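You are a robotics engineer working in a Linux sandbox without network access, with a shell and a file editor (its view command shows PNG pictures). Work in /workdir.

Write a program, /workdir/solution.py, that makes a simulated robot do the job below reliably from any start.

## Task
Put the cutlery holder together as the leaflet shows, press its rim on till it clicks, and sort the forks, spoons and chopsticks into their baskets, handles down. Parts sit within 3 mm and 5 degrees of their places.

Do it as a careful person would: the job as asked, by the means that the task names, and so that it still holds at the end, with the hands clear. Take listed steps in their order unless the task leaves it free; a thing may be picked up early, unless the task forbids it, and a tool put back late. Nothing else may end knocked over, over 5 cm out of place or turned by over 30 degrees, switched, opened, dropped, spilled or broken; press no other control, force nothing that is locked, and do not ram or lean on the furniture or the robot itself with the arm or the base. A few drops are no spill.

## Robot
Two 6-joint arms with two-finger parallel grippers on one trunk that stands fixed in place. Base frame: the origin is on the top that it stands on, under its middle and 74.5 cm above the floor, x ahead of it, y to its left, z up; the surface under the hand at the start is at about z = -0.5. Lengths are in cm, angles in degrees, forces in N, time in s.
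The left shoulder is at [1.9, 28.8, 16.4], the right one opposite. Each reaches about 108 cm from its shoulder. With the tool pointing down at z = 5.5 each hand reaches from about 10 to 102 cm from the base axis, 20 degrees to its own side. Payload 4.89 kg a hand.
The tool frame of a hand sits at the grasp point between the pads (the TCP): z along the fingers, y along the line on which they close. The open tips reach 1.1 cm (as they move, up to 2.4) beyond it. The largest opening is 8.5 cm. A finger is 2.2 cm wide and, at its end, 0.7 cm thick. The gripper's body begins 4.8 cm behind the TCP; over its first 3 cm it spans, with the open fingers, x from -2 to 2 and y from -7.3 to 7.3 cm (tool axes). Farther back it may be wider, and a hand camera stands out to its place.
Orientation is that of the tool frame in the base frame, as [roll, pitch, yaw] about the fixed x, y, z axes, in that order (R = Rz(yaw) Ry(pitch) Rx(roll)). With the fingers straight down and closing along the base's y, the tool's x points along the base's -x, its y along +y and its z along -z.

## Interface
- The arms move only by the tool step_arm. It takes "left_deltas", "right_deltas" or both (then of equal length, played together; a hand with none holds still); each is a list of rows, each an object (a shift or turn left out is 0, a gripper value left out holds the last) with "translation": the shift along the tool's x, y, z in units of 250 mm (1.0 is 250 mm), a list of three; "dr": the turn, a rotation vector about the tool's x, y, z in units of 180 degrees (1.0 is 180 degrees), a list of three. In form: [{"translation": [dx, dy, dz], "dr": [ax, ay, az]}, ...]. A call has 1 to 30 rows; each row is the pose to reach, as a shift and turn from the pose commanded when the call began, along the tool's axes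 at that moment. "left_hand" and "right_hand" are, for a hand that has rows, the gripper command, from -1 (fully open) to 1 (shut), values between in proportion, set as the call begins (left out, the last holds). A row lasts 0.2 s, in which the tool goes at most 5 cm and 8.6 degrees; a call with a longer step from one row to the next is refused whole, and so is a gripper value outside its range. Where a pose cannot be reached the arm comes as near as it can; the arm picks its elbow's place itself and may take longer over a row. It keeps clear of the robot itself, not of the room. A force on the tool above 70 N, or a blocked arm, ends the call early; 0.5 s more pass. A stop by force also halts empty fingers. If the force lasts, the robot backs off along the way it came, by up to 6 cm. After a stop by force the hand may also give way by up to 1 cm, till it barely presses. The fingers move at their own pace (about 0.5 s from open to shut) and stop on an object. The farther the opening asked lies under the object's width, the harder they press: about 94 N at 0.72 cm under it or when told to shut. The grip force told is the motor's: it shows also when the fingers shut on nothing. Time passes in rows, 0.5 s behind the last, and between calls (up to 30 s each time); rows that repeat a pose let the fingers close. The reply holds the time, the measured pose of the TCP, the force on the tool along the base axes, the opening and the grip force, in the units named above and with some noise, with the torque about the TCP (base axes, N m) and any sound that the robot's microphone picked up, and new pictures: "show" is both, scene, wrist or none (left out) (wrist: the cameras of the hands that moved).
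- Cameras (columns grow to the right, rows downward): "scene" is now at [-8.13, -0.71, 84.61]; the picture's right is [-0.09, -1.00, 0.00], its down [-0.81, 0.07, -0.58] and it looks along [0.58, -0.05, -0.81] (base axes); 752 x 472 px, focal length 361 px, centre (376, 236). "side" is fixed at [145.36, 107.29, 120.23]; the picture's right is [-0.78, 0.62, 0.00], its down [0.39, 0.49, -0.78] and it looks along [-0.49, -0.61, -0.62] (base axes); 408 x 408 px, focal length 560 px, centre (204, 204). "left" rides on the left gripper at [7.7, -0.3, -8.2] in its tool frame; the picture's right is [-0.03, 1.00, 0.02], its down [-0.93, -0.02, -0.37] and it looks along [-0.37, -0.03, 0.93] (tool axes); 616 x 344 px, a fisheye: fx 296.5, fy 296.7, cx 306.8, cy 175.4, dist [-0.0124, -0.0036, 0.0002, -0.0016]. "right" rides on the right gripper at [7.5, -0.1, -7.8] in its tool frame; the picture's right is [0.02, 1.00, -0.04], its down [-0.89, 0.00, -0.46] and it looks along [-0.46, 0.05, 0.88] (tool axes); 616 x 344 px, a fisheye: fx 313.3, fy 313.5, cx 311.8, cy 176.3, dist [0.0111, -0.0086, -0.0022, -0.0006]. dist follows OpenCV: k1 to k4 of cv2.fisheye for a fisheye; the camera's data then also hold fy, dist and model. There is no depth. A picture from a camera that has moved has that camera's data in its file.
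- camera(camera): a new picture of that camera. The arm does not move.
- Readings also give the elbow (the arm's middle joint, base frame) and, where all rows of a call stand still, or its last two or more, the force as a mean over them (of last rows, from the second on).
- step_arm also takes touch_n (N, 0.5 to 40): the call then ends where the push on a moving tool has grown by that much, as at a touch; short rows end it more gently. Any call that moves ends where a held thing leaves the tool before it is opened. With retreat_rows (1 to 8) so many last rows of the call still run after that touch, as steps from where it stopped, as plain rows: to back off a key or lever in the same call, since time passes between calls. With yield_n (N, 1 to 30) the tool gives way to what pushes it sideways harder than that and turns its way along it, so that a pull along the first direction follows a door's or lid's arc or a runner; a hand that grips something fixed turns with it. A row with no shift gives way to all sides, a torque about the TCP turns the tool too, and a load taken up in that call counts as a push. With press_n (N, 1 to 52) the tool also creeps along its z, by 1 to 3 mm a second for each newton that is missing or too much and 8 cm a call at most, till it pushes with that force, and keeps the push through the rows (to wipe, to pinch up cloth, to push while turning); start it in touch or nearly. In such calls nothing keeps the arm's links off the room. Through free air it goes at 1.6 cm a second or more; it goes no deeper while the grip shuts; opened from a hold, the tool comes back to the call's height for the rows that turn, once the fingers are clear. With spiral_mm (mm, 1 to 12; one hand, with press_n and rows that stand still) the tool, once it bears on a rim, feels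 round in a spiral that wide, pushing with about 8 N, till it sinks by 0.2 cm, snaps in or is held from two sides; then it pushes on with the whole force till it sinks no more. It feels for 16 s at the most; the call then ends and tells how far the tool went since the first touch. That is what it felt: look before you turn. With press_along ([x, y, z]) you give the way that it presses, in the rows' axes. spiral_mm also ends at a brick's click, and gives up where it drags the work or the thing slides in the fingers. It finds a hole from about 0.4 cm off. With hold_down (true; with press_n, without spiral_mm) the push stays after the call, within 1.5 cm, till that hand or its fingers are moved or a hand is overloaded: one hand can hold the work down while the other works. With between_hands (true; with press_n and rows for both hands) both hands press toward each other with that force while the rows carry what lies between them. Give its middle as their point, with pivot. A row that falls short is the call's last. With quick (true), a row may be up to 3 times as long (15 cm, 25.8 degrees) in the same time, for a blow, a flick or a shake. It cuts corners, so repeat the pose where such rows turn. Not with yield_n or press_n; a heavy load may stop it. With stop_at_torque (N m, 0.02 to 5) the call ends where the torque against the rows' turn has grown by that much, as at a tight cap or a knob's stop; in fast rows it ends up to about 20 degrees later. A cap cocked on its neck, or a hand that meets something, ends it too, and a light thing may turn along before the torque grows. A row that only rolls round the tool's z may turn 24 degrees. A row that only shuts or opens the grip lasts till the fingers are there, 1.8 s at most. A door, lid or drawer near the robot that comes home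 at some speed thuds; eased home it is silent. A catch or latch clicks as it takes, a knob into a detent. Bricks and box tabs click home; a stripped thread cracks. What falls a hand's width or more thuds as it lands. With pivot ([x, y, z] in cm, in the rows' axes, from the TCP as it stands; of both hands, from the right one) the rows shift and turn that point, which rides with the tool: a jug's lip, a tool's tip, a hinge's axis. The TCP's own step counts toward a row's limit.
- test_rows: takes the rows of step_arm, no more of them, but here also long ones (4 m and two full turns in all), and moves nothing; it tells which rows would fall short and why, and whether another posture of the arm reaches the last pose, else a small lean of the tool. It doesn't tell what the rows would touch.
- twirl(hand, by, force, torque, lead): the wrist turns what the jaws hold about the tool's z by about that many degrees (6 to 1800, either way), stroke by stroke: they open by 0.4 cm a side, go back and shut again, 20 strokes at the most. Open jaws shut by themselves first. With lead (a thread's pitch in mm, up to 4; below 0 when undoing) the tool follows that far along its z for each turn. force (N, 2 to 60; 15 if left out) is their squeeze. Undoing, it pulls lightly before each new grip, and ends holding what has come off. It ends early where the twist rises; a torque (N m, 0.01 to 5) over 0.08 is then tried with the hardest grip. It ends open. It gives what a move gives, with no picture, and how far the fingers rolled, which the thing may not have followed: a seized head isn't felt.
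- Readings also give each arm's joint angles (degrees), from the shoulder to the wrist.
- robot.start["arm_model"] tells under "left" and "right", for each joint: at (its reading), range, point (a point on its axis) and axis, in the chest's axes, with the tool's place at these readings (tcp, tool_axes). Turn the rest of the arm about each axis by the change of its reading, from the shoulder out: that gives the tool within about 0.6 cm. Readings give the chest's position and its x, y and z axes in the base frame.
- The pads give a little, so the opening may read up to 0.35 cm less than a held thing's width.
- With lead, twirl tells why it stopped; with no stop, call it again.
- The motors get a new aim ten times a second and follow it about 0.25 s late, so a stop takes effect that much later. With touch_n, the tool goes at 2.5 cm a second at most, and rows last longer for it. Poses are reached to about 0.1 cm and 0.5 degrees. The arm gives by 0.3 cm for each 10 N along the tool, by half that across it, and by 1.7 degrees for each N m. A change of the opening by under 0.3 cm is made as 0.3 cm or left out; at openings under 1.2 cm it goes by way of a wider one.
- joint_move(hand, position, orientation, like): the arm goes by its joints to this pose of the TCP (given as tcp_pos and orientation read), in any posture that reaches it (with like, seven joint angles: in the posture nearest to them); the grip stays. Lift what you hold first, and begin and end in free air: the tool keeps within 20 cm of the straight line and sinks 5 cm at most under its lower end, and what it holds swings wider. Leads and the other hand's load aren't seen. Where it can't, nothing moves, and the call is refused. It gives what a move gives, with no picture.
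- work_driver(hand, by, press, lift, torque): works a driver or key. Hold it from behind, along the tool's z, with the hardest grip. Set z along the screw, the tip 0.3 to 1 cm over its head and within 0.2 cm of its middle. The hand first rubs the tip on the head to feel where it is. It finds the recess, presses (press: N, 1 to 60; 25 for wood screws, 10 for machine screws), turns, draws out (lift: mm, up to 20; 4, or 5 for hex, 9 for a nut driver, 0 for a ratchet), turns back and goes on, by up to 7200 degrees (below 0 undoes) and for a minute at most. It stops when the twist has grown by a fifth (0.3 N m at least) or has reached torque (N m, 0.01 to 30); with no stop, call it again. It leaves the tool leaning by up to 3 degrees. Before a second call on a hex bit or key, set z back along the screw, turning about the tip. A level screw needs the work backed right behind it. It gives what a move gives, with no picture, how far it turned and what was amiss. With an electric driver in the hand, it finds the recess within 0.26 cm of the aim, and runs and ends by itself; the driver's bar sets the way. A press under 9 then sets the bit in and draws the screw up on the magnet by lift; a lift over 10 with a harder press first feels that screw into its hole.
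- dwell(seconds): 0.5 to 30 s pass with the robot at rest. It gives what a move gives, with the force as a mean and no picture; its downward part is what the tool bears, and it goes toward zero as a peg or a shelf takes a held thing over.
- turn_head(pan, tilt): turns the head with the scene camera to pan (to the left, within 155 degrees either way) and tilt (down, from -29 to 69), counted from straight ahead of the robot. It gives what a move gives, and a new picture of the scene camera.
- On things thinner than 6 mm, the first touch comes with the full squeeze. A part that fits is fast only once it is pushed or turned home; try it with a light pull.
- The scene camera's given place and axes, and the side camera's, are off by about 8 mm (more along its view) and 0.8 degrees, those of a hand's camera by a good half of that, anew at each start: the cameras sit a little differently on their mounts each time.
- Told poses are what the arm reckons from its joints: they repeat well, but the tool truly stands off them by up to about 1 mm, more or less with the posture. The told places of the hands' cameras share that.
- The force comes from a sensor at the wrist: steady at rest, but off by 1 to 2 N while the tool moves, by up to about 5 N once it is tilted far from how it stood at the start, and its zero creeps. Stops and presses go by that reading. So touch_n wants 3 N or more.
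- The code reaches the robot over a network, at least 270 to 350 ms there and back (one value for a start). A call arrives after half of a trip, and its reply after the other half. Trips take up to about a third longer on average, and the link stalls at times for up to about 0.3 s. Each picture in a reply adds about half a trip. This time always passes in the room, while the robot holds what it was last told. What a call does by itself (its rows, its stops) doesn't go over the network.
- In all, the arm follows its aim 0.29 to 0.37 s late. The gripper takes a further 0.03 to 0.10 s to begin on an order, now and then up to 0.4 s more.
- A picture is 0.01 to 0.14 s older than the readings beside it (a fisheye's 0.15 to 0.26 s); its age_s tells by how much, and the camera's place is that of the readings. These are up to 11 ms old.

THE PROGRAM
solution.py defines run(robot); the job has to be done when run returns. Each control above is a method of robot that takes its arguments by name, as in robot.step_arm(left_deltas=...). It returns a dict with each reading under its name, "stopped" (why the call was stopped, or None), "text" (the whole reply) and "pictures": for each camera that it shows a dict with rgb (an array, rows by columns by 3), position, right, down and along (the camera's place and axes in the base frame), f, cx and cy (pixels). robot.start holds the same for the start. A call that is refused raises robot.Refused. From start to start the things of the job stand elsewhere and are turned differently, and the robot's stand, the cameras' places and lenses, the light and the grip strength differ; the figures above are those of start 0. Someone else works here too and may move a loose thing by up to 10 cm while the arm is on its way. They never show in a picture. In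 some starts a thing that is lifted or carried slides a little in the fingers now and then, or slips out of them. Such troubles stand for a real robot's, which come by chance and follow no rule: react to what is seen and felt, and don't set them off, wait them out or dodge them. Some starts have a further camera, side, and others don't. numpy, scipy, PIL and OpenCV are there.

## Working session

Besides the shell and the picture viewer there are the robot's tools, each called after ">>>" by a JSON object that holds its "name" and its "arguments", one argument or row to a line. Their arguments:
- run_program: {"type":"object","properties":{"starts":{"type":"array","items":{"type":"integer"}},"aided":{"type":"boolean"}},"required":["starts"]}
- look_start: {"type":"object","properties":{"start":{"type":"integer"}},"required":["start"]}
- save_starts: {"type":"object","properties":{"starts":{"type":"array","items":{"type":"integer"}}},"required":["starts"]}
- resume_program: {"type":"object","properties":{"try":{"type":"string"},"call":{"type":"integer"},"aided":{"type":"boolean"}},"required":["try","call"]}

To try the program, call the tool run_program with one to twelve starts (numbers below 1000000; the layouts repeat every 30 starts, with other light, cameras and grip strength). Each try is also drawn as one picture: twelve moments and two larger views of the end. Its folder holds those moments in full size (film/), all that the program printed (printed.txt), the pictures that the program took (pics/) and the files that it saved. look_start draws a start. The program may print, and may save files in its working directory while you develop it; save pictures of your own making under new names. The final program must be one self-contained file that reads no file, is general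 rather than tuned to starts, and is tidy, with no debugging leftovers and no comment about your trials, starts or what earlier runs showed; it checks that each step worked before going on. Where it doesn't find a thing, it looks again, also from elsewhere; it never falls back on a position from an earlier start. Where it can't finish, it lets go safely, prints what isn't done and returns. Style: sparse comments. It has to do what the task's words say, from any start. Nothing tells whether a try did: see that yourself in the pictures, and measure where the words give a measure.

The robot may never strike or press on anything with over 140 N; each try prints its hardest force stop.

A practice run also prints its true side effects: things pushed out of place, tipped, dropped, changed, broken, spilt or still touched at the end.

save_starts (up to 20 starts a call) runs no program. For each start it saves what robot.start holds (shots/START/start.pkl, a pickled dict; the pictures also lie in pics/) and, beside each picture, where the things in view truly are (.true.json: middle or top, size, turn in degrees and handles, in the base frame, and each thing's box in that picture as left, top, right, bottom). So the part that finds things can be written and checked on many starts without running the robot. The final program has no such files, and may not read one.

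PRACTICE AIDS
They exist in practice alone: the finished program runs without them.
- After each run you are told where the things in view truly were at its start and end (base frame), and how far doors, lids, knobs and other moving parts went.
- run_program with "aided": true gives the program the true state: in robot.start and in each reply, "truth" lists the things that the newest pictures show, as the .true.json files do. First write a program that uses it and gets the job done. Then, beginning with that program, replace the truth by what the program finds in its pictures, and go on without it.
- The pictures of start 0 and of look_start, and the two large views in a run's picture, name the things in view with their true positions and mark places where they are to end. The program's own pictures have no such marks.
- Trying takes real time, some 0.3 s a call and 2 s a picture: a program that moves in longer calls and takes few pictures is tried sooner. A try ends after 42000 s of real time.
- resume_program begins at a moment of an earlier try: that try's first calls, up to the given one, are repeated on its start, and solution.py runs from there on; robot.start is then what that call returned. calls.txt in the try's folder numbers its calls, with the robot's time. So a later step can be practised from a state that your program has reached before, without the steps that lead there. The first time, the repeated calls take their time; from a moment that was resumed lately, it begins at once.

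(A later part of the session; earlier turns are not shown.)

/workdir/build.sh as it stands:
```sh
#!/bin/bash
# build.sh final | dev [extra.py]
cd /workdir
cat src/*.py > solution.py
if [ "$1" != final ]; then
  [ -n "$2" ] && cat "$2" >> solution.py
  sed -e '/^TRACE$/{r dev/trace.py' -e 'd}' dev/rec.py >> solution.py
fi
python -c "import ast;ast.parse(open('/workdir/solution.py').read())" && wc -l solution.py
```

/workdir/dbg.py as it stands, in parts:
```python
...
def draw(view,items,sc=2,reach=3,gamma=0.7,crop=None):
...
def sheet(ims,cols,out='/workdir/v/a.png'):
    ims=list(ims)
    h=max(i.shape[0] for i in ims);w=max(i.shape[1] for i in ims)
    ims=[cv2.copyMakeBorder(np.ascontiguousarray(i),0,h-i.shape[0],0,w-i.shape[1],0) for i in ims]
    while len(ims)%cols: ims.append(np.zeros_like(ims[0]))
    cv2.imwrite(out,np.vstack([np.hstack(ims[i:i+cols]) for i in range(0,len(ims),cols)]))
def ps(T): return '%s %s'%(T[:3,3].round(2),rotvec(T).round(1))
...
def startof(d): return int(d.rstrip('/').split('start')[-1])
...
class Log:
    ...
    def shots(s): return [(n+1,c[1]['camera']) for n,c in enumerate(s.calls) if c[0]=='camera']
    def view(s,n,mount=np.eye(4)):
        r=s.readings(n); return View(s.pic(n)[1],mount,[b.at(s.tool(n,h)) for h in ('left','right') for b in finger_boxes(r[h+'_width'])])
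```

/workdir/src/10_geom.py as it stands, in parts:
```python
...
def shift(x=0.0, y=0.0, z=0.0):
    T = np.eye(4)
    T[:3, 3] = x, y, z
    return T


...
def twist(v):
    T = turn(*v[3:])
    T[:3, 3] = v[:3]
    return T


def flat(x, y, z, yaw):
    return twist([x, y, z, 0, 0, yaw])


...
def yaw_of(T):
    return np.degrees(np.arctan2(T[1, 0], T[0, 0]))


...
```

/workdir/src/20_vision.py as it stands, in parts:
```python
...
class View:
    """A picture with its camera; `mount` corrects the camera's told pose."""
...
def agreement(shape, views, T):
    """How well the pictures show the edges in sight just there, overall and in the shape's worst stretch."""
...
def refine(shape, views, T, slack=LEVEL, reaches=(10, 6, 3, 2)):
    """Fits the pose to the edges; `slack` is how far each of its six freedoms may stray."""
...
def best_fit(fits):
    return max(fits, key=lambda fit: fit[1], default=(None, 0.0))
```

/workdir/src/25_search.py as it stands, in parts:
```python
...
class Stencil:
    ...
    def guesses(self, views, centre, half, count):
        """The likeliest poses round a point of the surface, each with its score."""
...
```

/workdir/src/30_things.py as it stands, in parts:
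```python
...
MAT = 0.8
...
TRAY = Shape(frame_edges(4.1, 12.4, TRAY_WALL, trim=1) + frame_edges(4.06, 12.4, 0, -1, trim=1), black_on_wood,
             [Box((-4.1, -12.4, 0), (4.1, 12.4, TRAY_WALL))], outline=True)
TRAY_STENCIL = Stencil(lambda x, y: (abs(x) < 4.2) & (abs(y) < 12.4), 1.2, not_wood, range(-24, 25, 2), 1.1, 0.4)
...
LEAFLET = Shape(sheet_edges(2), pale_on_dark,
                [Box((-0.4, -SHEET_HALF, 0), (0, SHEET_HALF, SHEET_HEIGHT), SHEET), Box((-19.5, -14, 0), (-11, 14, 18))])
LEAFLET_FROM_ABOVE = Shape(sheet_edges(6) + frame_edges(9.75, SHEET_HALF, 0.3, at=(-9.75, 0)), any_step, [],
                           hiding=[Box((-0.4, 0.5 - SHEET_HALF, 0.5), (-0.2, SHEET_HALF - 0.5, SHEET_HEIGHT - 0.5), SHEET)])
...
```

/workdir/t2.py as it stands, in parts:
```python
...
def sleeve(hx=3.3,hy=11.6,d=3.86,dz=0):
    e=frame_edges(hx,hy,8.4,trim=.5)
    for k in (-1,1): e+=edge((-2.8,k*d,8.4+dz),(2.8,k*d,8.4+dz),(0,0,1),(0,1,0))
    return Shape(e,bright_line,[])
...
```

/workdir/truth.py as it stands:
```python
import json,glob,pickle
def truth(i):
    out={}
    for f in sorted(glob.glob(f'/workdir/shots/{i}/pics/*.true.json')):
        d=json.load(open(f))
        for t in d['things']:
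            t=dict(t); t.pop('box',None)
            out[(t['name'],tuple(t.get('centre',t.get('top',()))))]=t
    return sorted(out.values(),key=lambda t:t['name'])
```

```bash
cd /workdir && cat src/50_cell.py src/60_job.py
```

```text
# ---------------------------------------------------------------- the work place

def cone(distance, slant, bearings):
    return [turn(z=bearing)[:3, :3] @ turn(y=slant)[:3, 2] * distance for bearing in bearings]


class Cell:
    """The robot, and what it knows about the things round it."""

    def __init__(self, robot):
        self.robot, self.readings = robot, dict(robot.start)
        self.random = np.random.default_rng(0)
        self.arms = [Arm(self, "left"), Arm(self, "right")]
        self.things, self.unknown = [], []
        self.tray = self.leaflet = None

    def call(self, control, **arguments):
        try:
            reply = getattr(self.robot, control)(**arguments)
        except self.robot.Refused as refusal:
            raise Trouble(f"{control} was refused: {refusal}")
        self.readings.update(reply)
        return reply

    @property
    def level(self):
        return self.tray.pose[2, 3]

    def obstacles(self, ignore=()):
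        post, behind = Box((-12, -3.5, 0), (-4, 3.5, 95)), Box((-150, -150, -50), (-32, 150, 150))
        wall = Box((-150, -150, -50), (150, -82, 150), self.tray.pose)
        top = Box((-150, -150, -50), (150, 150, -2 if "mat" in ignore else 0), self.tray.pose)
        away = [*ignore, *(arm.load for arm in self.arms)]
        boxes = [box.at(thing.pose) for thing in self.things if thing not in away for box in thing.shape.boxes]
        return [post, behind, wall, top, *self.unknown, *boxes]

    def get_bearings(self):
        """Finds the tray and the leaflet, and sets the hand cameras right."""
        self.overview()
        self.unknown = [Box((-16, -65, 0), (30, 65, 11.5), self.tray.pose),
                        Box((-2, -SHEET_HALF - 3, 0), (2, SHEET_HALF + 3, SHEET_HEIGHT), self.leaflet.pose @ SHEET)]
        first = max(self.arms, key=lambda arm: arm.linkage.inward * self.leaflet.pose[1, 3])
        self.calibrate(first, touch=True)
        self.measure_leaflet(first)
        self.unknown.pop()
        views = self.survey(first)
        self.calibrate(first.other, touch=False)
        self.take_stock(views + self.survey(first.other), KINDS)
        self.unknown.pop()

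    def survey(self, arm, spots=((4, 6, 42), (9, 31, 34), (-7, 36, 40))):
        side, views = -arm.linkage.inward, []
        arm.grip(WIDEST)
        for x, y, height in spots:
            offsets = cone(height, 10, [180]) + cone(height, 25, [-90 * side, 180]) + cone(height + 5, 40, [-90 * side, -135 * side])
            views.append(arm.look(apply(self.tray.pose, (x, side * y, 0)), offsets))
        return [view for view in views if view]

    def loose(self, *kinds):
        return [thing for thing in self.things if thing.kind in kinds]

    def take_stock(self, views, kinds, centre=None, half=(32, 62)):
        """Replaces what is known of these kinds of things, within an area, by what the views show."""
        centre = np.r_[self.tray.place[:2] if centre is None else centre[:2], self.level]
        gone = [thing for thing in self.loose(*kinds) if (abs(thing.place - centre)[:2] < half).all()]
        self.things = [thing for thing in self.things if thing not in gone]
        found = [(score, Thing(kind.name, kind.shape, pose, kind)) for kind in kinds for pose, score in kind.find(views, centre, half)]
        for score, thing in sorted(found, key=lambda fit: -fit[0]):
            rivals = self.loose(SPOON, FORK) if thing.kind in (SPOON, FORK) else self.loose(thing.kind)
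            taken = any((abs(apply(inv(rival.pose), thing.place)[:2]) < (12, 0.6)).all() for rival in rivals)
            if score > 0.56 and not taken and len(self.loose(thing.kind)) < thing.kind.count:
                self.things.append(thing)

    def overview(self):
        view = View(self.robot.start["pictures"]["scene"])
        for pan in (0, 15, -15, None):
            guess, score = best_fit(TRAY_STENCIL.guesses([view], np.array([50, 0, 0.3]), (22, 32), 1))
            if score > 0.25:
                tray = refine(TRAY, [view], guess, reaches=(4, 3, 2))[0]
                leaflet, score = best_fit(refine(LEAFLET_FROM_ABOVE, [view], tray @ shift(-16.5, y, -MAT), (5, 5, 1, 0, 0, 10), (10, 6, 4, 3))
                                          for y in range(-15, 16, 3))
                if score > 0.3:
                    leaflet[2, 3] = tray[2, 3] - MAT
                    self.tray, self.leaflet = Thing("tray", TRAY, tray), Thing("leaflet", LEAFLET, leaflet)
                    self.things = [self.tray, self.leaflet]
                    return
            if pan is not None:
                view = View(self.call("turn_head", pan=pan, tilt=58)["pictures"]["scene"])
        raise Trouble("the tray and the leaflet were not found")

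    def calibrate(self, arm, touch):
        """Finds how the camera sits on the hand, from pictures of the tray taken all round."""
        side, yaw = -arm.linkage.inward, yaw_of(self.tray.pose)
        views = []
        for x, y, z, swing, tilt in ((-4, 0, 25, 0, 0), (-2, 5, 22, 70, 0), (-1, -3, 16, 110, -20), (-3, 0, 16, 155, 0),
                                     (2, 3, 17, 150, 30), (0, 6, 16, 90, 30), (-1, 0, 15, 20, 25), (-2, 0, 15, 0, 0)):
            pose = pointing(apply(self.tray.pose, (x, side * y, z)), yaw - side * swing, tilt)
            if arm.reach(pose):
                views.append(arm.picture())
        if len(views) < 4:
            raise Trouble(f"the {arm.name} camera cannot get round the tray")
        if touch:
            self.tray.pose = best_fit(TRAY_STENCIL.guesses(views[:1], self.tray.pose[:3, 3], (6, 6), 1) + [(self.tray.pose, 0.1)])[0]
            self.fit_mount(arm, views, 0.5)
            self.tray.pose[2, 3] = self.touch_tray(arm) - TRAY_FLOOR
        if self.fit_mount(arm, views, 0.0) < 0.5:
            raise Trouble(f"the {arm.name} camera's pictures of the tray do not agree")

    def fit_mount(self, arm, views, height_slack):
        start, x = self.tray.pose, np.zeros(10)
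        slack = np.array([0.5, 0.5, 1.0, 0.6, 0.6, 0.6, 2, 2, height_slack, 5])

        def arrange(x):
            arm.mount, self.tray.pose = twist((x * slack)[:6]), start @ flat(*(x * slack)[6:])
            for view in views:
                view.pose = view.told @ arm.mount

        def residuals(x):
            arrange(x)
            return np.concatenate([misses(view, self.tray.pose, f) * weights(f) for view, f in zip(views, found)] + [0.3 * x])

        for reach in (16, 12, 8, 4, 3, 2):
            arrange(x)
            found = [TRAY.match(view, self.tray.pose, reach) for view in views]
            x = least_squares(residuals, x, loss="cauchy", f_scale=0.3 * reach).x
        arrange(x)
        return agreement(TRAY, views, self.tray.pose)

    def touch_tray(self, arm):
        """The height of the tray's floor, by touch."""
        floor = pointing(apply(self.tray.pose, (0, 0, TRAY_FLOOR + tip_reach(0))), yaw_of(self.tray.pose))
        arm.travel(shift(z=13) @ floor)
        arm.grip(0)
        height = None
        if not arm.feel(shift(z=1.2) @ floor, 6) and arm.feel(shift(z=-1.2) @ floor, 4, 0.15):
            height = arm.pose[2, 3] - tip_reach(0)
        arm.glide(shift(z=13) @ floor, 3)
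        arm.grip(WIDEST)
        if height is None:
            raise Trouble("the tray's floor is not where it was seen")
        return height

    def measure_leaflet(self, arm):
        views, side = [], -arm.linkage.inward
        for bearings in ((0, 15, 30), (40, 25, -20), (-15, 55)):
            middle = apply(self.leaflet.pose @ SHEET, (0, 0, 14))
            view = arm.look(middle, cone(42, 42, side * np.array(bearings)), (-120, -90, -60, 60, 90, 120, 150, -150))
            views += [view] if view else []
            if len(views) > 1:
                start = flat(*self.leaflet.pose[:2, 3], self.level - MAT, yaw_of(self.leaflet.pose))
                pose, score = best_fit(refine(LEAFLET, views, start @ shift(x, y), reaches=(16, 10, 5, 3))
                                       for x in (-2, 0, 2) for y in (-6, -3, 0, 3, 6))
                if score > 0.5:
                    self.leaflet.pose = pose
                    return
        raise Trouble("the leaflet's place is not clear")


# ---------------------------------------------------------------- the job

class Job:
    def __init__(self, cell):
        self.cell = cell
        self.holder = None

    def arms_for(self, thing):
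        return sorted(self.cell.arms, key=lambda arm: np.linalg.norm(arm.linkage.base - thing.place))

    def inspect(self, arm, thing, grasp, distance=25):
        arm.grip(WIDEST)
        across = yaw_of(grasp @ turn(z=90))
        middle = apply(thing.pose, (0, 0, thing.shape.boxes[0].high[2]))
        offsets = sorted(cone(distance, 22, (across, across + 180)), key=lambda offset: np.linalg.norm(middle + offset - arm.linkage.base))
        view = arm.look(middle, offsets + cone(distance + 5, 5, [180]) + cone(distance + 10, 25, (180, 90, -90)), near=grasp)
        if view is None:
            raise Trouble(f"the {thing.name} cannot be looked at")
        self.confirm(thing, [view])
        return view

    def confirm(self, thing, views):
        pose, score = thing.kind.fit(views, thing.pose, (12, 8, 5, 3, 2))
        if score < 0.55:
            raise Trouble(f"the {thing.name} is not where it was")
        thing.pose = pose
        return score

    def pick_part(self, thing, height, opening, width, target):
        cell = self.cell
        options = [(arm, pointing((0, 0, height), yaw)) for arm in self.arms_for(thing) for yaw in (90, -90)]
        options = [(arm, G) for arm, G in options if arm.fits([thing.pose @ G, thing.pose @ G @ shift(z=-6)], arm.outfit(opening), [thing, arm.other, "mat"])]
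        if not options:
            raise Trouble(f"the {thing.name} is out of reach")
        arm, G = min((o for o in options if o[0] is options[0][0]), key=lambda o: abs(o[0].linkage.angles((thing.pose @ o[1])[None])[0, 5]))
        views = [self.inspect(arm, thing, thing.pose @ G)]
        arm.travel(thing.pose @ G @ shift(z=-5))
        views.append(arm.picture())
        self.confirm(thing, views[1:])
        self.confirm(thing, views)
        arm.grip(opening)
        arm.glide(thing.pose @ G @ shift(z=-3.2))
        if arm.feel(thing.pose @ G):
            raise Trouble(f"the fingers met something at the {thing.name}")
        hold = inv(arm.pose) @ thing.pose
        if not width[0] < arm.grip(0) < width[1]:
            raise Trouble(f"the fingers missed the {thing.name}")
        arm.load, arm.hold = thing, hold
        return arm

    def check_load(self, arm):
        view = arm.picture()
        pose, score = refine(arm.load.shape, [view], arm.pose @ arm.hold, (0.3, 1, 1, 5, 1, 1), (16, 10, 6, 3, 2))
        if score < 0.5:
            raise Trouble(f"the {arm.load.name} is not in the hand as it was")
        arm.hold = inv(arm.pose) @ pose
        return arm.hold, score

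    def bring(self, arm, target, height):
        goals = [shift(z=height) @ target @ turn(z=yaw) for yaw in (0, 180)]
        goal = goals[arm.effort([T @ inv(arm.hold) for T in goals]).argmin()]
        arm.travel(shift(z=2.5) @ goal @ inv(arm.hold))
        self.check_load(arm)
        arm.glide(goal @ inv(arm.hold), 1)
        arm.step([goal @ inv(arm.hold)] * 2)
        return shift(z=-height) @ goal

    def seat(self, arm, target):
        arm.feel(shift(z=-0.5) @ target @ inv(arm.hold), 6)
        note('seat', ps(inv(target) @ arm.pose @ arm.hold), arm.reading('contact_force'))
        if (arm.pose @ arm.hold)[2, 3] - target[2, 3] > 0.5:
            arm.press(12, spiral_mm=4)
            note('seat', ps(inv(target) @ arm.pose @ arm.hold), arm.reading('contact_force'))

    def let_go(self, arm, opening):
        thing = arm.load
        thing.pose, arm.load = arm.pose @ arm.hold, None
        arm.grip(opening)
        arm.rise(6)
        arm.grip(WIDEST)
        note('placed', _fmt(refine(thing.shape, [arm.picture()], thing.pose, FREE)), ps(thing.pose))
        thing.kind = None

    def fit_sleeve(self):
        cell = self.cell
        sleeve, target = cell.loose(SLEEVE)[0], cell.tray.pose @ shift(z=TRAY_FLOOR)
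        arm = self.pick_part(sleeve, SLEEVE_HEIGHT - 0.8, WIDEST, (6.2, 7.1), target)
        arm.rise(4)
        self.seat(arm, self.bring(arm, target, 1.5))
        self.let_go(arm, WIDEST)
        self.inspect(arm, sleeve, arm.pose)
        note('sleeve', ps(inv(target) @ sleeve.pose))
        self.holder = min((sleeve.pose @ turn(z=yaw) for yaw in (0, 180)), key=lambda T: gap(T, target)[1])
        self.holder = flat(*self.holder[:3, 3], yaw_of(self.holder))
        self.parts = [cell.tray, sleeve]

    def fit_basket(self, kind, y):
        basket, target = self.cell.loose(kind)[0], self.holder @ shift(y=y)
        arm = self.pick_part(basket, BASKET_HEIGHT + 0.35 + tip_reach(0.4), 3.0, (0.1, 0.7), target)
        arm.rise(12)
        self.seat(arm, self.bring(arm, target, SLEEVE_HEIGHT + 0.5))
        self.let_go(arm, 3)
        self.parts.append(basket)

    def fit_rim(self):
        rim, target = self.cell.loose(RIM)[0], self.holder @ shift(z=SLEEVE_HEIGHT - 0.8)
        arm = self.pick_part(rim, 1.65, WIDEST, (7.1, 7.9), target)
        arm.rise(14)
        target = self.bring(arm, target, 3.3)
        arm.feel(shift(z=-0.5) @ target @ inv(arm.hold), 6)
        for force in (0, 15, 30, 50):
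            if force and 'click' in arm.press(force, 10)['text']:
                break
            note('rim', force, ps(inv(target) @ arm.pose @ arm.hold), arm.reading('contact_force'))
        note('rim', force, ps(inv(target) @ arm.pose @ arm.hold), arm.reading('contact_force'))
        self.let_go(arm, WIDEST)
        self.parts.append(rim)

    @staticmethod
    def pinch(piece, along, slant):
        corner = shift(along + 1.1 * (1 - slant / 45), 0, 0.15)
        return corner @ pointing((0, 0, 0), 0, -slant) @ shift(1.1, 0, -tip_reach(0.8))

    def way_in(self, kind, slot, side):
        """The piece's poses: beside the holder, over the slot, at its mouth, and inside."""
        rod = kind.shape
        end, neck = rod.spine[0], rod.point(0)
        upright = turn(z=180 * (side > 0)) @ turn(y=np.degrees(np.arctan2(*(neck - end)[::-2])) - 90) @ shift(*-end)
        mouth = self.holder @ shift(*slot, BASKET_HEIGHT)
        lean, swing, depth = (0, 0, 7.3) if kind is CHOPSTICK else (1, 10 * side, 5.3)
        return np.array([mouth @ shift(x, 0, z) @ turn(x=-tilt * lean) @ turn(z=swing) @ upright
                         for x, z, tilt in ((8.5 * side - slot[0], 3.2, 7), (0, 3.2, 7), (0, -0.5, 7), (0, -depth, 2))])

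    def plan_piece(self, piece, slot, sides):
        for arm in self.arms_for(piece):
            for along, opening in ((0.9, 2.6), (0.9, 1.8), (-0.5, 2.0)):
                for side in sides:
                    for slant in (30, 40, 20, 10, 50, 0):
                        G = self.pinch(piece, along, slant)
                        if (arm.fits([shift(z=z) @ piece.pose @ G for z in (0, 6)], arm.outfit(opening), [piece, arm.other, "mat"])
                                and arm.fits(self.way_in(piece.kind, slot, side) @ G, arm.outfit(1.5), [arm.other, *self.parts], margin=0.5)):
                            return arm, G, opening, side
        return None

    def sort_piece(self, kind, slot):
        cell = self.cell
        pieces = sorted(cell.loose(kind), key=lambda piece: piece.place[1])
        piece = pieces[0]
        plan = self.plan_piece(piece, slot, (1, -1))
        if plan is None:
            raise Trouble("out of reach")
        arm, G, opening, side = plan
        views = [self.inspect(arm, piece, piece.pose @ G)]
        arm.grip(opening)
        arm.travel(shift(z=6) @ piece.pose @ G)
        views.append(arm.picture())
        self.confirm(piece, views[1:])
        self.confirm(piece, views)
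        arm.glide(shift(z=2) @ piece.pose @ G)
        arm.feel(piece.pose @ G)
        hold = inv(arm.pose) @ piece.pose
        if not 0.15 < arm.grip(0) < 1.3:
            raise Trouble(f"the fingers missed the {piece.name}")
        arm.load, arm.hold = piece, hold
        arm.rise(6)
        beside, over, mouth, inside = self.way_in(kind, slot, side)
        arm.travel(beside @ inv(arm.hold))
        self.check_piece(arm, side)
        arm.glide(over @ inv(arm.hold))
        arm.feel(mouth @ inv(arm.hold)) or arm.feel(inside @ inv(arm.hold))
        note('in', ps(inv(inside) @ arm.pose @ arm.hold), arm.reading('contact_force'), arm.width)
        arm.other.picture()
        arm.grip(1.6)
        arm.load = None
        cell.things.remove(piece)
        out = -6 * unit(arm.pose[:3, 2] * [1, 1, 0])
        arm.glide(shift(*out) @ arm.pose, 1.2)
        arm.glide(shift(*out / 2) @ shift(z=8) @ arm.pose, 3)
        arm.other.picture()
        stack = Thing("cutlery", Shape([], None, [Box((-2, -2.5, 0), (2, 2.5, np.ptp(kind.shape.spine[:, 0]) + 0.5))]), self.holder @ shift(*slot))
        cell.things.append(stack)
        self.parts.append(stack)

    def check_piece(self, arm, side):
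        watcher = arm.other
        watcher.grip(WIDEST)
        bearing = -90 * watcher.linkage.inward
        offsets = [offset for distance, slant in ((27, 50), (33, 45), (36, 32)) for offset in cone(distance, slant, bearing + np.array([0, 20, -20, 40, -40]))]
        view = watcher.look(apply(arm.pose @ arm.hold, (-3, 0, 0)), offsets)
        if view is None:
            raise Trouble("no view")
        pivot = arm.load.shape.point(0.9)
        pose, score = refine(arm.load.shape, [view, arm.picture()], arm.pose @ arm.hold, (1, 0.1, 0.5, 2, 10, 2), (12, 8, 5, 3, 2))
        note('piece', ps(inv(arm.pose @ arm.hold) @ pose), score)
        if score > 0.45:
            arm.hold = inv(arm.pose) @ pose

    def do(self):
        self.cell.get_bearings()
        note([t.name for t in self.cell.things])
        self.fit_sleeve()
        for basket, y in ((GREEN_BASKET, -PITCH), (BLUE_BASKET, 0), (RED_BASKET, PITCH)):
            self.fit_basket(basket, y)
        self.fit_rim()
        for kind, y in ((CHOPSTICK, -PITCH), (SPOON, 0), (FORK, PITCH)):
            for slot in SLOTS:
                self.sort_piece(kind, np.add(slot, (0, y)))
        for arm in self.cell.arms:
            arm.park()


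def run(robot):
    Job(Cell(robot)).do()
```

```bash
cd /workdir && cat dev/rec.py dev/trace.py dbg.py t6.py; ls runs; cat runs/013_start32/notes.txt | tail -30
```

```text
# ---- development only
import pickle as _pk, traceback as _tb, time as _tm
np.set_printoptions(suppress=True, precision=2, linewidth=170)
_LOG = []
def ps(T): return 'None' if T is None else '%s%s' % (T[:3, 3].round(2), rotvec(T).round(1))
_NOTES = []
def note(*a): _NOTES.append('#%d ' % len(_LOG) + ' '.join(map(str, a)))
class _Rec:
    def __init__(s, robot): s._r = robot; s.start = robot.start; s.Refused = robot.Refused
    def __getattr__(s, n):
        def f(**k):
            try: r = getattr(s._r, n)(**k)
            except s.Refused as e:
                _LOG.append((n, k, str(e))); note('REFUSED', e); raise
            c = dict(r); c['pictures'] = {a: {x: y for x, y in p.items() if x != 'rgb'} for a, p in (r.get('pictures') or {}).items()}
            _LOG.append((n, k, c))
            extra = [l for l in r['text'].split('\n') if l and not l.startswith(('left', 'right', 'clock', 'chest', 'head', 'taken', 'truth'))]
            if extra: note('TEXT', ' / '.join(extra).replace("the force on the tool changed by as much as was asked; the commanded pose now lies on the row's line, as far along as the tool got", 'touch')[:300])
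            return r
        return f
def _fmt(x):
    if isinstance(x, np.ndarray) and x.shape == (4, 4): return ps(x)
    if isinstance(x, (list, tuple)): return '(' + ','.join(map(_fmt, x[:6])) + ')'
    if isinstance(x, (float, np.floating)): return '%.2f' % x
    if hasattr(x, 'name'): return x.name + (ps(x.pose) if isinstance(x, Thing) else '')
    return str(x)[:80] if isinstance(x, (str, int, np.ndarray, np.bool_, type(None))) else type(x).__name__
def _trace(cls, names):
    for n in names.split():
        if not hasattr(cls, n): continue
        def mk(n, f):
            def g(s, *a, **k):
                try: r = f(s, *a, **k)
                except Trouble as e: note(n, _fmt(a), 'TROUBLE', e); raise
                note(getattr(s, 'name', ''), n, _fmt(a), '->', _fmt(r)); return r
            return g
        setattr(cls, n, mk(n, getattr(cls, n)))
TRACE
_run = run
def run(robot):
    t = _tm.time(); c = _tm.process_time()
    try: _run(_Rec(robot))
    except Exception: print(_tb.format_exc().splitlines()[-1]); note(_tb.format_exc())
    finally:
        _pk.dump((robot.start, _LOG), open('log.pkl', 'wb')); open('notes.txt', 'w').write('\n'.join(_NOTES) + '\n')
        print('real %.0f s, cpu %.0f s' % (_tm.time() - t, _tm.process_time() - c))
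_trace(Cell,'touch_tray')
_trace(Job,'confirm check_load plan_piece fit_sleeve fit_basket fit_rim sort_piece')
_trace(Arm,'grip')
_fm = Cell.fit_mount
def _fit_mount(s, arm, *a):
    r = _fm(s, arm, *a); note('MOUNT', arm.name, np.r_[arm.mount[:3, 3], rotvec(arm.mount)].round(4).tolist(), '%.2f' % r, ps(s.tray.pose)); return r
Cell.fit_mount = _fit_mount
import glob,pickle,json,time,os,sys
for f in sorted(glob.glob('/workdir/src/*.py')): exec(compile(open(f).read(),f,'exec'))
np.set_printoptions(suppress=True,precision=2,linewidth=170)
def loadpic(f):
    d=json.load(open(f[:-4]+'.json')); d['rgb']=cv2.imread(f)[:,:,::-1].copy(); return d
def draw(view,items,sc=2,reach=3,gamma=0.7,crop=None):
    im=cv2.resize((255*(view.rgb.clip(0,255)/255)**gamma).astype(np.uint8)[:,:,::-1],None,fx=sc,fy=sc,interpolation=cv2.INTER_CUBIC)
    P=lambda uv:tuple(np.round(((uv+.5)*sc-.5)*16).astype(int)); al=[]
    for shape,T in items:
        f=shape.match(view,T,reach)
        for p,uv,s in zip(view.project(apply(T,f[0])),f[2],f[3]):
            cv2.circle(im,P(p),20,(0,255,255),-1,cv2.LINE_AA,4); al.append(p)
            if s>0: cv2.line(im,P(p),P(uv),(255,0,255),1,cv2.LINE_AA,4)
    if crop:
        c=(np.min(al,0)+np.max(al,0))/2*sc if al else np.array(im.shape[1::-1])/2
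        im=cv2.getRectSubPix(im,crop,tuple(map(float,np.round(c)-.5)))
    return im
def sheet(ims,cols,out='/workdir/v/a.png'):
    ims=list(ims)
    h=max(i.shape[0] for i in ims);w=max(i.shape[1] for i in ims)
    ims=[cv2.copyMakeBorder(np.ascontiguousarray(i),0,h-i.shape[0],0,w-i.shape[1],0) for i in ims]
    while len(ims)%cols: ims.append(np.zeros_like(ims[0]))
    cv2.imwrite(out,np.vstack([np.hstack(ims[i:i+cols]) for i in range(0,len(ims),cols)]))
def ps(T): return '%s %s'%(T[:3,3].round(2),rotvec(T).round(1))
def label(im,t): im=np.ascontiguousarray(im); cv2.putText(im,str(t),(3,13),0,0.45,(0,255,255),1); return im
def loadsurvey(d):
    tray,leaf,out=pickle.load(open(d+'/survey.pkl','rb')); V=[]
    for o in out:
        v=View.__new__(View); v.__dict__=o; v.rgb=v.rgb.astype(np.float32); v.blinds=Boxes([Box(*b) for b in o['blinds']]+[b.at(leaf) for b in LEAFLET.boxes]); V.append(v)
    return tray,leaf,V
SURV=sorted(os.path.dirname(f) for f in glob.glob('/workdir/runs/*/survey.pkl'))
def startof(d): return int(d.rstrip('/').split('start')[-1])
from truth import truth
class Log:
    def __init__(s,d):
        s.d=d=glob.glob('/workdir/runs/'+d)[-1] if not os.path.isdir(d) else d; s.start,s.calls=pickle.load(open(d+'/log.pkl','rb'))
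    def readings(s,n):
        r=dict(s.start)
        for c in s.calls[:n]:
            if isinstance(c[2],dict): r.update(c[2])
        return r
    def tool(s,n,h):
        r=s.readings(n); T=shift(*r[h+'_tcp_pos']); T[:3,:3]=Rotation.from_euler('xyz',r[h+'_orientation'],degrees=True).as_matrix(); return T
    def pic(s,n):
        h,p=next(iter(s.calls[n-1][2]['pictures'].items())); f=sorted(glob.glob('%s/pics/*_%s.png'%(s.d,h)),key=lambda f:int(os.path.basename(f).split('_')[0]))[sum(1 for c in s.calls[:n] if isinstance(c[2],dict) and h in c[2]['pictures'])]; return h,dict(p,rgb=cv2.imread(f)[:,:,::-1].copy())
    def shots(s): return [(n+1,c[1]['camera']) for n,c in enumerate(s.calls) if c[0]=='camera']
    def view(s,n,mount=np.eye(4)):
        r=s.readings(n); return View(s.pic(n)[1],mount,[b.at(s.tool(n,h)) for h in ('left','right') for b in finger_boxes(r[h+'_width'])])
from dbg import *
K={'sleeve':SLEEVE,'green':GREEN_BASKET,'blue':BLUE_BASKET,'red fork':RED_BASKET,'red chop':CHOPSTICK,'cream spoon':SPOON,'cream fork':FORK,'rim':RIM}
for key in sys.argv[1:]:
  k=K[key]; print('==',key); t0=time.time()
  for d in SURV:
    tray,leaf,V=loadsurvey(d); tr=[t for t in truth(startof(d)%30) if key in t['name']]
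    F=k.find(V,apply(tray,(2,0,0)),(30,60)); s=''; used=set()
    cz={'sleeve':4.2,'red chop':1.05,'cream spoon':.6,'cream fork':.6}.get(key,5.2)
    for t in tr:
        m=[i for i,(T,a,g) in enumerate(F) if np.linalg.norm(apply(T,(0,0,cz))-t['centre'])<2]
        used|=set(m)
        if not m: s+=' MISS'; continue
        T,a,g=F[m[0]]; e=apply(T,(0,0,cz))-t['centre']; dy=(yaw_of(T)-t['yaw']+180)%360-180
        if k.count==1: dy=dy%180-90; s+=' %.2f/%.2f %s y%.0f tilt %.1f/%s'%(a,g,e.round(2),dy,tilt_of(T),t.get('tilt'))
        else: s+=' %.2f(%.1f,%.0f)'%(a,np.linalg.norm(e),dy)
    print(startof(d),s,'| false',['%.2f'%a for i,(T,a,g) in enumerate(F) if i not in used][:3],len(F))
  print('%.1f s each'%((time.time()-t0)/len(SURV)))
003_start1
004_start0
005_start0
007_start19
008_start19
009_start19
010_start0
011_start0
011_start19
012_start32
012_start33
012_start37
012_start39
012_start43
012_start49
012_start56
012_start59
013_start0
013_start32
#16 MOUNT left [-0.3888, -0.181, -0.1149, -0.3152, 0.5088, 0.5916] 0.91 [46.07 -3.04  0.32][0.  0.  6.6]
#18 left grip (0) -> 0.00
#21 TEXT stopped in row 11 (left hand): touch
#23 left grip (8.50) -> 8.52
#23  touch_tray (left) -> 0.91
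#23 MOUNT left [-0.3953, -0.1972, -0.1036, -0.3303, 0.5201, 0.5983] 0.91 [46.07 -3.03  0.31][0.  0.  6.6]
#29 Traceback (most recent call last):
  File "solution.py", line 1279, in run
    try: _run(_Rec(robot))
         ~~~~^^^^^^^^^^^^^
  File "solution.py", line 1230, in run
    Job(Cell(robot)).do()
    ~~~~~~~~~~~~~~~~~~~^^
  File "solution.py", line 1216, in do
    self.cell.get_bearings()
    ~~~~~~~~~~~~~~~~~~~~~~^^
  File "solution.py", line 903, in get_bearings
    self.measure_leaflet(first)
    ~~~~~~~~~~~~~~~~~~~~^^^^^^^
  File "solution.py", line 1015, in measure_leaflet
    raise Trouble("the leaflet's place is not clear")
<run_path>.Trouble: the leaflet's place is not clear
```

View /workdir/start0/pics/000_scene.png

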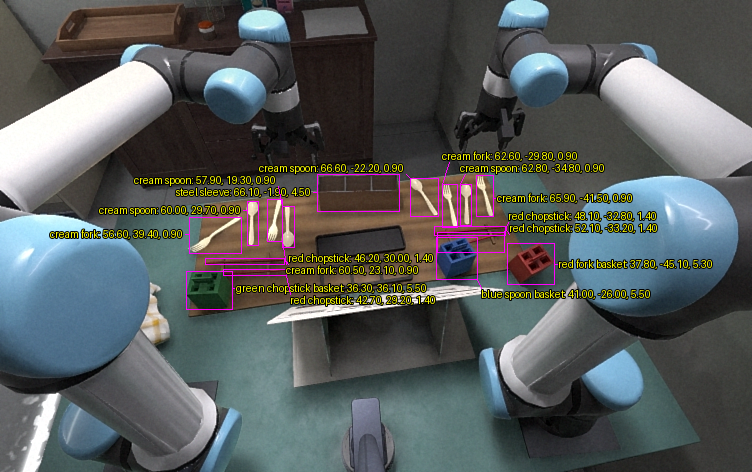

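```bash
cd /workdir && cat > t9.py <<'E'
from dbg import *
import re
for d in ('013_start32','013_start0'):
    L=Log(d); txt=open(L.d+'/notes.txt').read()
    m=re.findall(r'MOUNT (\w+) (\[.*?\]) \S+ \[(.*?)\]\[(.*?)\]',txt)[1]; M=twist(np.array(eval(m[1]))); tp=np.array(m[2].split(),float)
    sh=L.shots(); print(sh[:12])
    V=[L.view(n,M) for n,h in sh[8:11]]
    lay=pickle.load(open('layout.pkl','rb'))
    leaf=lay[startof(d)%30][1] 
    print(ps(leaf))
    start=flat(*leaf[:2,3],tp[2]-MAT,yaw_of(leaf))
    pose,score=best_fit(refine(LEAFLET,V[:2],start@shift(x,y),reaches=(16,10,5,3)) for x in (-2,0,2) for y in (-6,-3,0,3,6))
    print(ps(pose),score, [agreement(LEAFLET,[v],pose) for v in V])
    if '32' in d: sheet([draw(v,[(LEAFLET,pose)],1,4) for v in V],2)
E
timeout 200 python t9.py
```

```text
[(2, 'left'), (4, 'left'), (6, 'left'), (8, 'left'), (10, 'left'), (12, 'left'), (14, 'left'), (16, 'left'), (25, 'left'), (27, 'left'), (29, 'left')]
[ 30.84 -11.55  -0.5 ] [0. 0. 9.]
[30.43 -8.76 -0.49] [0.  0.  8.4] 0.44674631261621833 [np.float64(0.40203664651475624), np.float64(0.5016079878030543), np.float64(0.3861122637534081)]
[(2, 'left'), (4, 'left'), (6, 'left'), (8, 'left'), (10, 'left'), (12, 'left'), (14, 'left'), (16, 'left'), (25, 'left'), (27, 'left'), (29, 'left'), (31, 'left')]
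[33.86 -3.78 -0.5 ] [0.  0.  3.8]
[33.92 -3.89 -0.53] [0.  0.  4.6] 0.5505691623732849 [np.float64(0.502789400208941), np.float64(0.6043229234685639), np.float64(0.650119455136841)]
```

View /workdir/v/a.png

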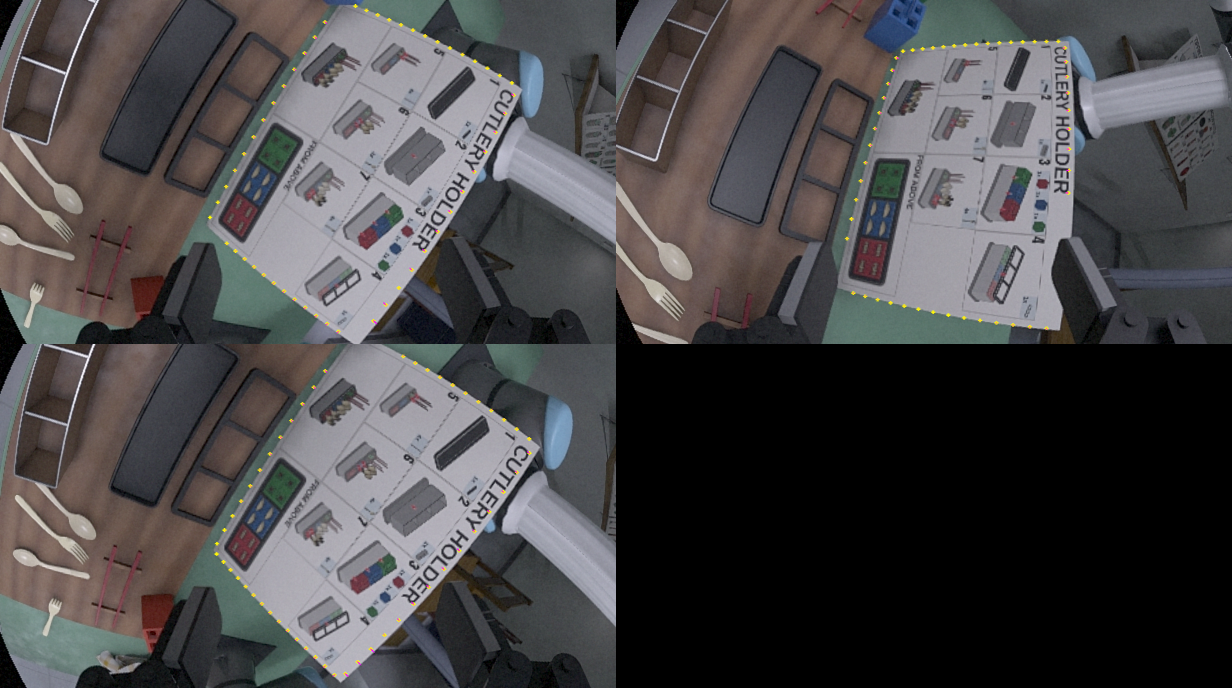

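```bash
cd /workdir && python - <<'E'
import re
p='src/50_cell.py'; s=open(p).read()
s=s.replace("""                if score > 0.5:
                    self.leaflet.pose = pose""","""                if score > 0.3:
                    self.leaflet.pose = pose""").replace("""                if score > 0.3:
                    leaflet[2, 3]""","""                if score > 0.2:
                    leaflet[2, 3]""")
open(p,'w').write(s)
p='src/60_job.py'; s=open(p).read()
s=s.replace("        thing.kind = None\n","")
s=s.replace("        self.parts = [cell.tray, sleeve]\n","        self.parts = [cell.tray, sleeve]\n        sleeve.kind = None\n")
open(p,'w').write(s)
E
./build.sh dev
cat > t10.py <<'E'
from dbg import *
out=[]
for d in sorted(glob.glob('shots/*/start.pkl'),key=lambda d:int(d.split('/')[1])):
    st=pickle.load(open(d,'rb')); view=View(st['pictures']['scene'])
    guess, s1 = best_fit(TRAY_STENCIL.guesses([view], np.array([50, 0, 0.3]), (22, 32), 1))
    tray = refine(TRAY, [view], guess, reaches=(4, 3, 2))[0]
    leaflet, score = best_fit(refine(LEAFLET_FROM_ABOVE, [view], tray @ shift(-16.5, y, -MAT), (5, 5, 1, 0, 0, 10), (10, 6, 4, 3)) for y in range(-15, 16, 3))
    out.append('%s:%.2f/%.2f'%(d.split('/')[1],s1,score))
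print(' '.join(out))
E
timeout 500 python t10.py
```

```text
1283 solution.py
0:0.49/0.65 1:0.51/0.59 2:0.37/0.66 3:0.40/0.73 4:0.51/0.62 5:0.48/0.66 6:0.41/0.66 7:0.37/0.65 8:0.48/0.69 9:0.44/0.63 10:0.50/0.66 11:0.50/0.62 12:0.45/0.69 13:0.47/0.51 14:0.50/0.61 15:0.49/0.73 16:0.47/0.65 17:0.45/0.64 18:0.54/0.70 19:0.42/0.64 20:0.40/0.66 21:0.46/0.64 22:0.43/0.64 23:0.46/0.64 24:0.49/0.64 25:0.51/0.71 26:0.55/0.70 27:0.55/0.64 28:0.40/0.71 29:0.51/0.64 30:0.43/0.64 33:0.54/0.69 35:0.37/0.62 49:0.49/0.67 60:0.42/0.70 63:0.47/0.59 65:0.59/0.67 93:0.52/0.68 1003:0.46/0.64 1023:0.49/0.57
```

>>> {"name": "run_program", "arguments": {
  "starts": [0,32],
  "aided": true
}}

```text
start 0: the program ran to its end; ended at 241 s after 116 calls; force stops 0; side effects: none; picture: runs/014_start0/film.png
truly, at the start (base frame, cm): steel sleeve middle [66.1, -1.9, 4.5], turned -92.0 degrees; green chopstick basket middle [36.3, 36.1, 5.5], turned 89.0 degrees; red chopstick middle [52.1, -33.2, 1.4], turned -88.0 degrees; red chopstick middle [48.1, -32.8, 1.4], turned -77.0 degrees; red chopstick middle [46.2, 30.0, 1.4], turned 88.0 degrees; red chopstick middle [42.7, 29.2, 1.4], turned -90.0 degrees; blue spoon basket middle [41.0, -26.0, 5.5], turned 106.0 degrees; cream spoon middle [62.8, -34.8, 0.9], turned -11.0 degrees; cream spoon middle [66.6, -22.2, 0.9], turned 20.0 degrees; cream spoon middle [57.9, 19.3, 0.9], turned -175.0 degrees; cream spoon middle [60.0, 29.7, 0.9], turned 4.0 degrees; red fork basket middle [37.8, -45.1, 5.3], turned 112.0 degrees; cream fork middle [65.9, -41.5, 0.9], turned -1.0 degrees; cream fork middle [62.6, -29.8, 0.9], turned 0.0 degrees; cream fork middle [60.5, 23.1, 0.9], turned 175.0 degrees; cream fork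 middle [56.6, 39.4, 0.9], turned 136.0 degrees
truly, at the end (base frame, cm): steel sleeve middle [50.1, -1.4, 5.1], turned -85.0 degrees; green chopstick basket middle [50.8, -9.1, 6.1], turned 95.0 degrees; red chopstick middle [52.1, -33.2, 1.4], turned -88.0 degrees; red chopstick middle [48.1, -32.8, 1.4], turned -77.0 degrees; red chopstick middle [46.2, 30.0, 1.4], turned 88.0 degrees; red chopstick middle [42.7, 29.2, 1.4], turned -90.0 degrees; blue spoon basket middle [50.0, -1.3, 6.1], turned 95.0 degrees; cream spoon middle [62.8, -34.8, 0.9], turned -11.0 degrees; cream spoon middle [66.6, -22.2, 0.9], turned 20.0 degrees; cream spoon middle [57.9, 19.3, 0.9], turned -175.0 degrees; cream spoon middle [60.0, 29.7, 0.9], turned 4.0 degrees; red fork basket middle [37.8, -45.1, 5.3], turned 112.0 degrees; cream fork middle [65.9, -41.5, 0.9], turned -1.0 degrees; cream fork middle [62.6, -29.8, 0.9], turned 0.0 degrees; cream fork middle [60.5, 23.1, 0.9], turned 175.0 degrees; cream fork middle [56.6, 39.4, 0.9], turned 136.0 degrees
<run_path>.Trouble: the red basket is not where it was
real 225 s, cpu 14 s

start 32: the program ran to its end; ended at 140 s after 73 calls; force stops 0; side effects: none; picture: runs/014_start32/film.png
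truly, at the start (base frame, cm): steel sleeve middle [61.4, -1.8, 4.6], turned -77.0 degrees; green chopstick basket middle [39.6, -41.0, 5.6], turned -174.0 degrees; red chopstick middle [48.9, -34.2, 1.5], turned -96.0 degrees; red chopstick middle [45.4, -35.1, 1.5], turned 93.0 degrees; red chopstick middle [42.0, 28.6, 1.5], turned 98.0 degrees; red chopstick middle [38.2, 27.6, 1.5], turned 96.0 degrees; blue spoon basket middle [38.4, -30.1, 5.6], turned 97.0 degrees; cream spoon middle [62.0, -36.0, 1.0], turned -163.0 degrees; cream spoon middle [60.9, -26.9, 1.0], turned 3.0 degrees; cream spoon middle [54.8, 16.2, 1.0], turned 163.0 degrees; cream spoon middle [53.0, 28.8, 1.0], turned 8.0 degrees; red fork basket middle [30.4, 28.7, 5.6], turned 121.0 degrees; cream fork middle [59.2, -42.5, 1.0], turned 16.0 degrees; cream fork middle [60.3, -32.5, 1.0], turned 12.0 degrees; cream fork middle [55.0, 21.6, 1.0], turned 164.0 degrees; cream fork middle [50.3, 44.0, 0.7], turned -93.0 degrees
truly, at the end (base frame, cm): steel sleeve middle [46.2, -2.9, 5.2], turned -84.0 degrees; green chopstick basket middle [39.6, -41.0, 5.6], turned -174.0 degrees; red chopstick middle [48.9, -34.2, 1.5], turned -96.0 degrees; red chopstick middle [45.4, -35.1, 1.5], turned 93.0 degrees; red chopstick middle [42.0, 28.6, 1.5], turned 98.0 degrees; red chopstick middle [38.2, 27.6, 1.5], turned 96.0 degrees; blue spoon basket middle [38.4, -30.1, 5.6], turned 97.0 degrees; cream spoon middle [62.0, -36.0, 1.0], turned -163.0 degrees; cream spoon middle [60.9, -26.9, 1.0], turned 3.0 degrees; cream spoon middle [54.8, 16.2, 1.0], turned 163.0 degrees; cream spoon middle [53.0, 28.8, 1.0], turned 8.0 degrees; red fork basket middle [30.4, 28.7, 5.6], turned 121.0 degrees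; cream fork middle [59.2, -42.5, 1.0], turned 16.0 degrees; cream fork middle [60.3, -32.5, 1.0], turned 12.0 degrees; cream fork middle [55.0, 21.6, 1.0], turned 164.0 degrees; cream fork middle [50.3, 44.0, 0.7], turned -93.0 degrees
<run_path>.Trouble: the green basket is out of reach
real 130 s, cpu 14 s
```

```bash
cd /workdir && sed -n '/sleeve.,/,$p' runs/014_start0/notes.txt | grep -v '^  ' | cut -c1-220; echo;  sed -n '/sleeve.,/,$p' runs/014_start32/notes.txt | grep -v '^  '| cut -c1-220
```

```text
#55 ['tray', 'leaflet', 'spoon', 'spoon', 'spoon', 'fork', 'fork', 'rim', 'spoon', 'fork', 'chopstick', 'green basket', 'sleeve', 'blue basket', 'chopstick', 'fork', 'chopstick', 'red basket', 'chopstick']
#55 right grip (8.50) -> 8.53
#57  confirm (sleeve[66.1  -1.88  0.27][ 0.   0.  -1.9],(View)) -> 0.72
#59  confirm (sleeve[66.13 -1.98  0.27][ 0.   0.  -1.7],(View)) -> 0.63
#59  confirm (sleeve[66.11 -1.91  0.27][ 0.   0.  -1.8],(View,View)) -> 0.60
#59 right grip (8.50) -> 8.53
#62 right grip (0) -> 6.80
#65  check_load (right) -> ([0.21 0.02 7.67][ 126.9 -127.3   -0.3],0.69)
#68 TEXT stopped in row 5 (right hand): touch
#68 seat [ 0.01 -0.05  0.77][-0.2  0.   0.1] [-0.5 -0.8 -1.3]
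#69 TEXT the right tool went since the first touch: [-0.11, -0.06, -0.63] / stopped in row 5 (right hand): it sank and bears again, or is held from two sides; the commanded pose is now the measured one
#69 seat [-0.03 -0.13  0.  ][ 0.  -0.2  0.1] [-1. -1.  1.]
#70 right grip (8.50) -> 8.47
#71 right grip (8.50) -> 8.47
#72 placed ([50.22 -1.52  0.99][-0.1 -1.   5.1],0.79) [50.1  -1.54  0.87][ 0.  -0.2  5.2]
#72 right grip (8.50) -> 8.47
#74  confirm (sleeve[50.05 -1.34  0.87][ 0.  -0.2  5.2],(View)) -> 0.92
#74 sleeve [-0.06  0.07  0.  ][ 0.  -0.2  0.1]
#74  fit_sleeve () -> None
#74 left grip (8.50) -> 8.53
#76  confirm (green basket[36.31 36.14  0.2 ][ 0.2 -0.3 -1.5],(View)) -> 0.88
#78  confirm (green basket[36.2  36.14  0.22][ 0.3  0.2 -1.4],(View)) -> 0.87
#78  confirm (green basket[36.21 36.15  0.22][ 0.4  0.1 -1.4],(View,View)) -> 0.88
#79 left grip (3.00) -> 3.03
#82 left grip (0) -> 0.41
#86  check_load (left) -> ([-0.06  0.06 11.1 ][ 127.1 -127.1    0. ],0.85)
#89 TEXT stopped in row 21 (left hand): touch
#89 seat [-0.02  0.06 -0.06][ 0.1  0.1 -0.1] [ 0.3 -0.4  0.9]
#90 left grip (3) -> 2.99
#92 left grip (8.50) -> 8.53
#93 placed ([50.65 -9.59  1.81][-1.1  1.   5.1],0.64) [50.73 -8.97  0.81][0.1 0.1 5.1]
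#93  fit_basket (green basket,-7.72) -> None
#93 right grip (8.50) -> 8.47
#95  confirm (blue basket[ 40.97 -26.02   0.3 ][-0.4  0.  16.2],(View)) -> 0.91
#97  confirm (blue basket[ 41.   -25.97   0.18][-0.3  0.  16.4],(View)) -> 0.89
#97  confirm (blue basket[ 41.   -25.98   0.18][-0.3  0.  16.3],(View,View)) -> 0.88
#98 right grip (3.00) -> 2.96
#101 right grip (0) -> 0.41
#105  check_load (right) -> ([ 0.    0.05 11.13][127.1 127.3   0.1],0.94)
#108 TEXT stopped in row 21 (right hand): touch
#108 seat [ 0.06  0.06 -0.08][ 0.1 -0.   0.2] [ 0.  -0.4  0.9]
#109 right grip (3) -> 2.99
#111 right grip (8.50) -> 8.53
#112 placed ([50.   -1.02  1.71][-0.7  0.4  5.1],0.55) [50.1  -1.27  0.79][ 0.1 -0.   5.4]
#112  fit_basket (blue basket,0) -> None
#112 right grip (8.50) -> 8.53
#114  confirm (red basket[ 38.28 -46.67  -1.18][-11.2  -3.8  19.7],(View)) -> 0.58
#116 confirm (red basket[ 38.28 -46.67  -1.18][-11.2  -3.8  19.7],(View)) TROUBLE the red basket is not where it was
#116 fit_basket (red basket,7.72) TROUBLE the red basket is not where it was
#116 Traceback (most recent call last):
<run_path>.Trouble: the red basket is not where it was


#55 ['tray', 'leaflet', 'fork', 'spoon', 'spoon', 'spoon', 'chopstick', 'fork', 'rim', 'fork', 'spoon', 'chopstick', 'chopstick', 'red basket', 'blue basket', 'sleeve', 'chopstick', 'green basket', 'fork']
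#55 right grip (8.50) -> 8.52
#57  confirm (sleeve[61.42 -1.77  0.32][ 0.   0.  13.2],(View)) -> 0.75
#59  confirm (sleeve[61.47 -1.79  0.32][ 0.   0.  13.2],(View)) -> 0.65
#59  confirm (sleeve[61.45 -1.78  0.32][ 0.   0.  13.1],(View,View)) -> 0.72
#59 right grip (8.50) -> 8.52
#62 right grip (0) -> 6.80
#65  check_load (right) -> ([ 0.14 -0.    7.63][-126.3  127.7   -0.5],0.84)
#68 TEXT stopped in row 6 (right hand): touch
#68 seat [-0.03 -0.06  0.13][-0.   0.  -0.1] [ 0.2 -0.8 -3.7]
#69 right grip (8.50) -> 8.52
#70 right grip (8.50) -> 8.52
#71 placed ([46.38 -3.07  1.02][-0.2 -1.4  6.5],0.85) [46.15 -3.09  1.05][-0.   0.   6.6]
#71 right grip (8.50) -> 8.52
#73  confirm (sleeve[46.13 -2.95  1.05][-0.   0.   6.6],(View)) -> 0.86
#73 sleeve [-0.03  0.09  0.13][-0.   0.  -0.2]
#73  fit_sleeve () -> None
#73 fit_basket (green basket,-7.72) TROUBLE the green basket is out of reach
#73 Traceback (most recent call last):
<run_path>.Trouble: the green basket is out of reach
```

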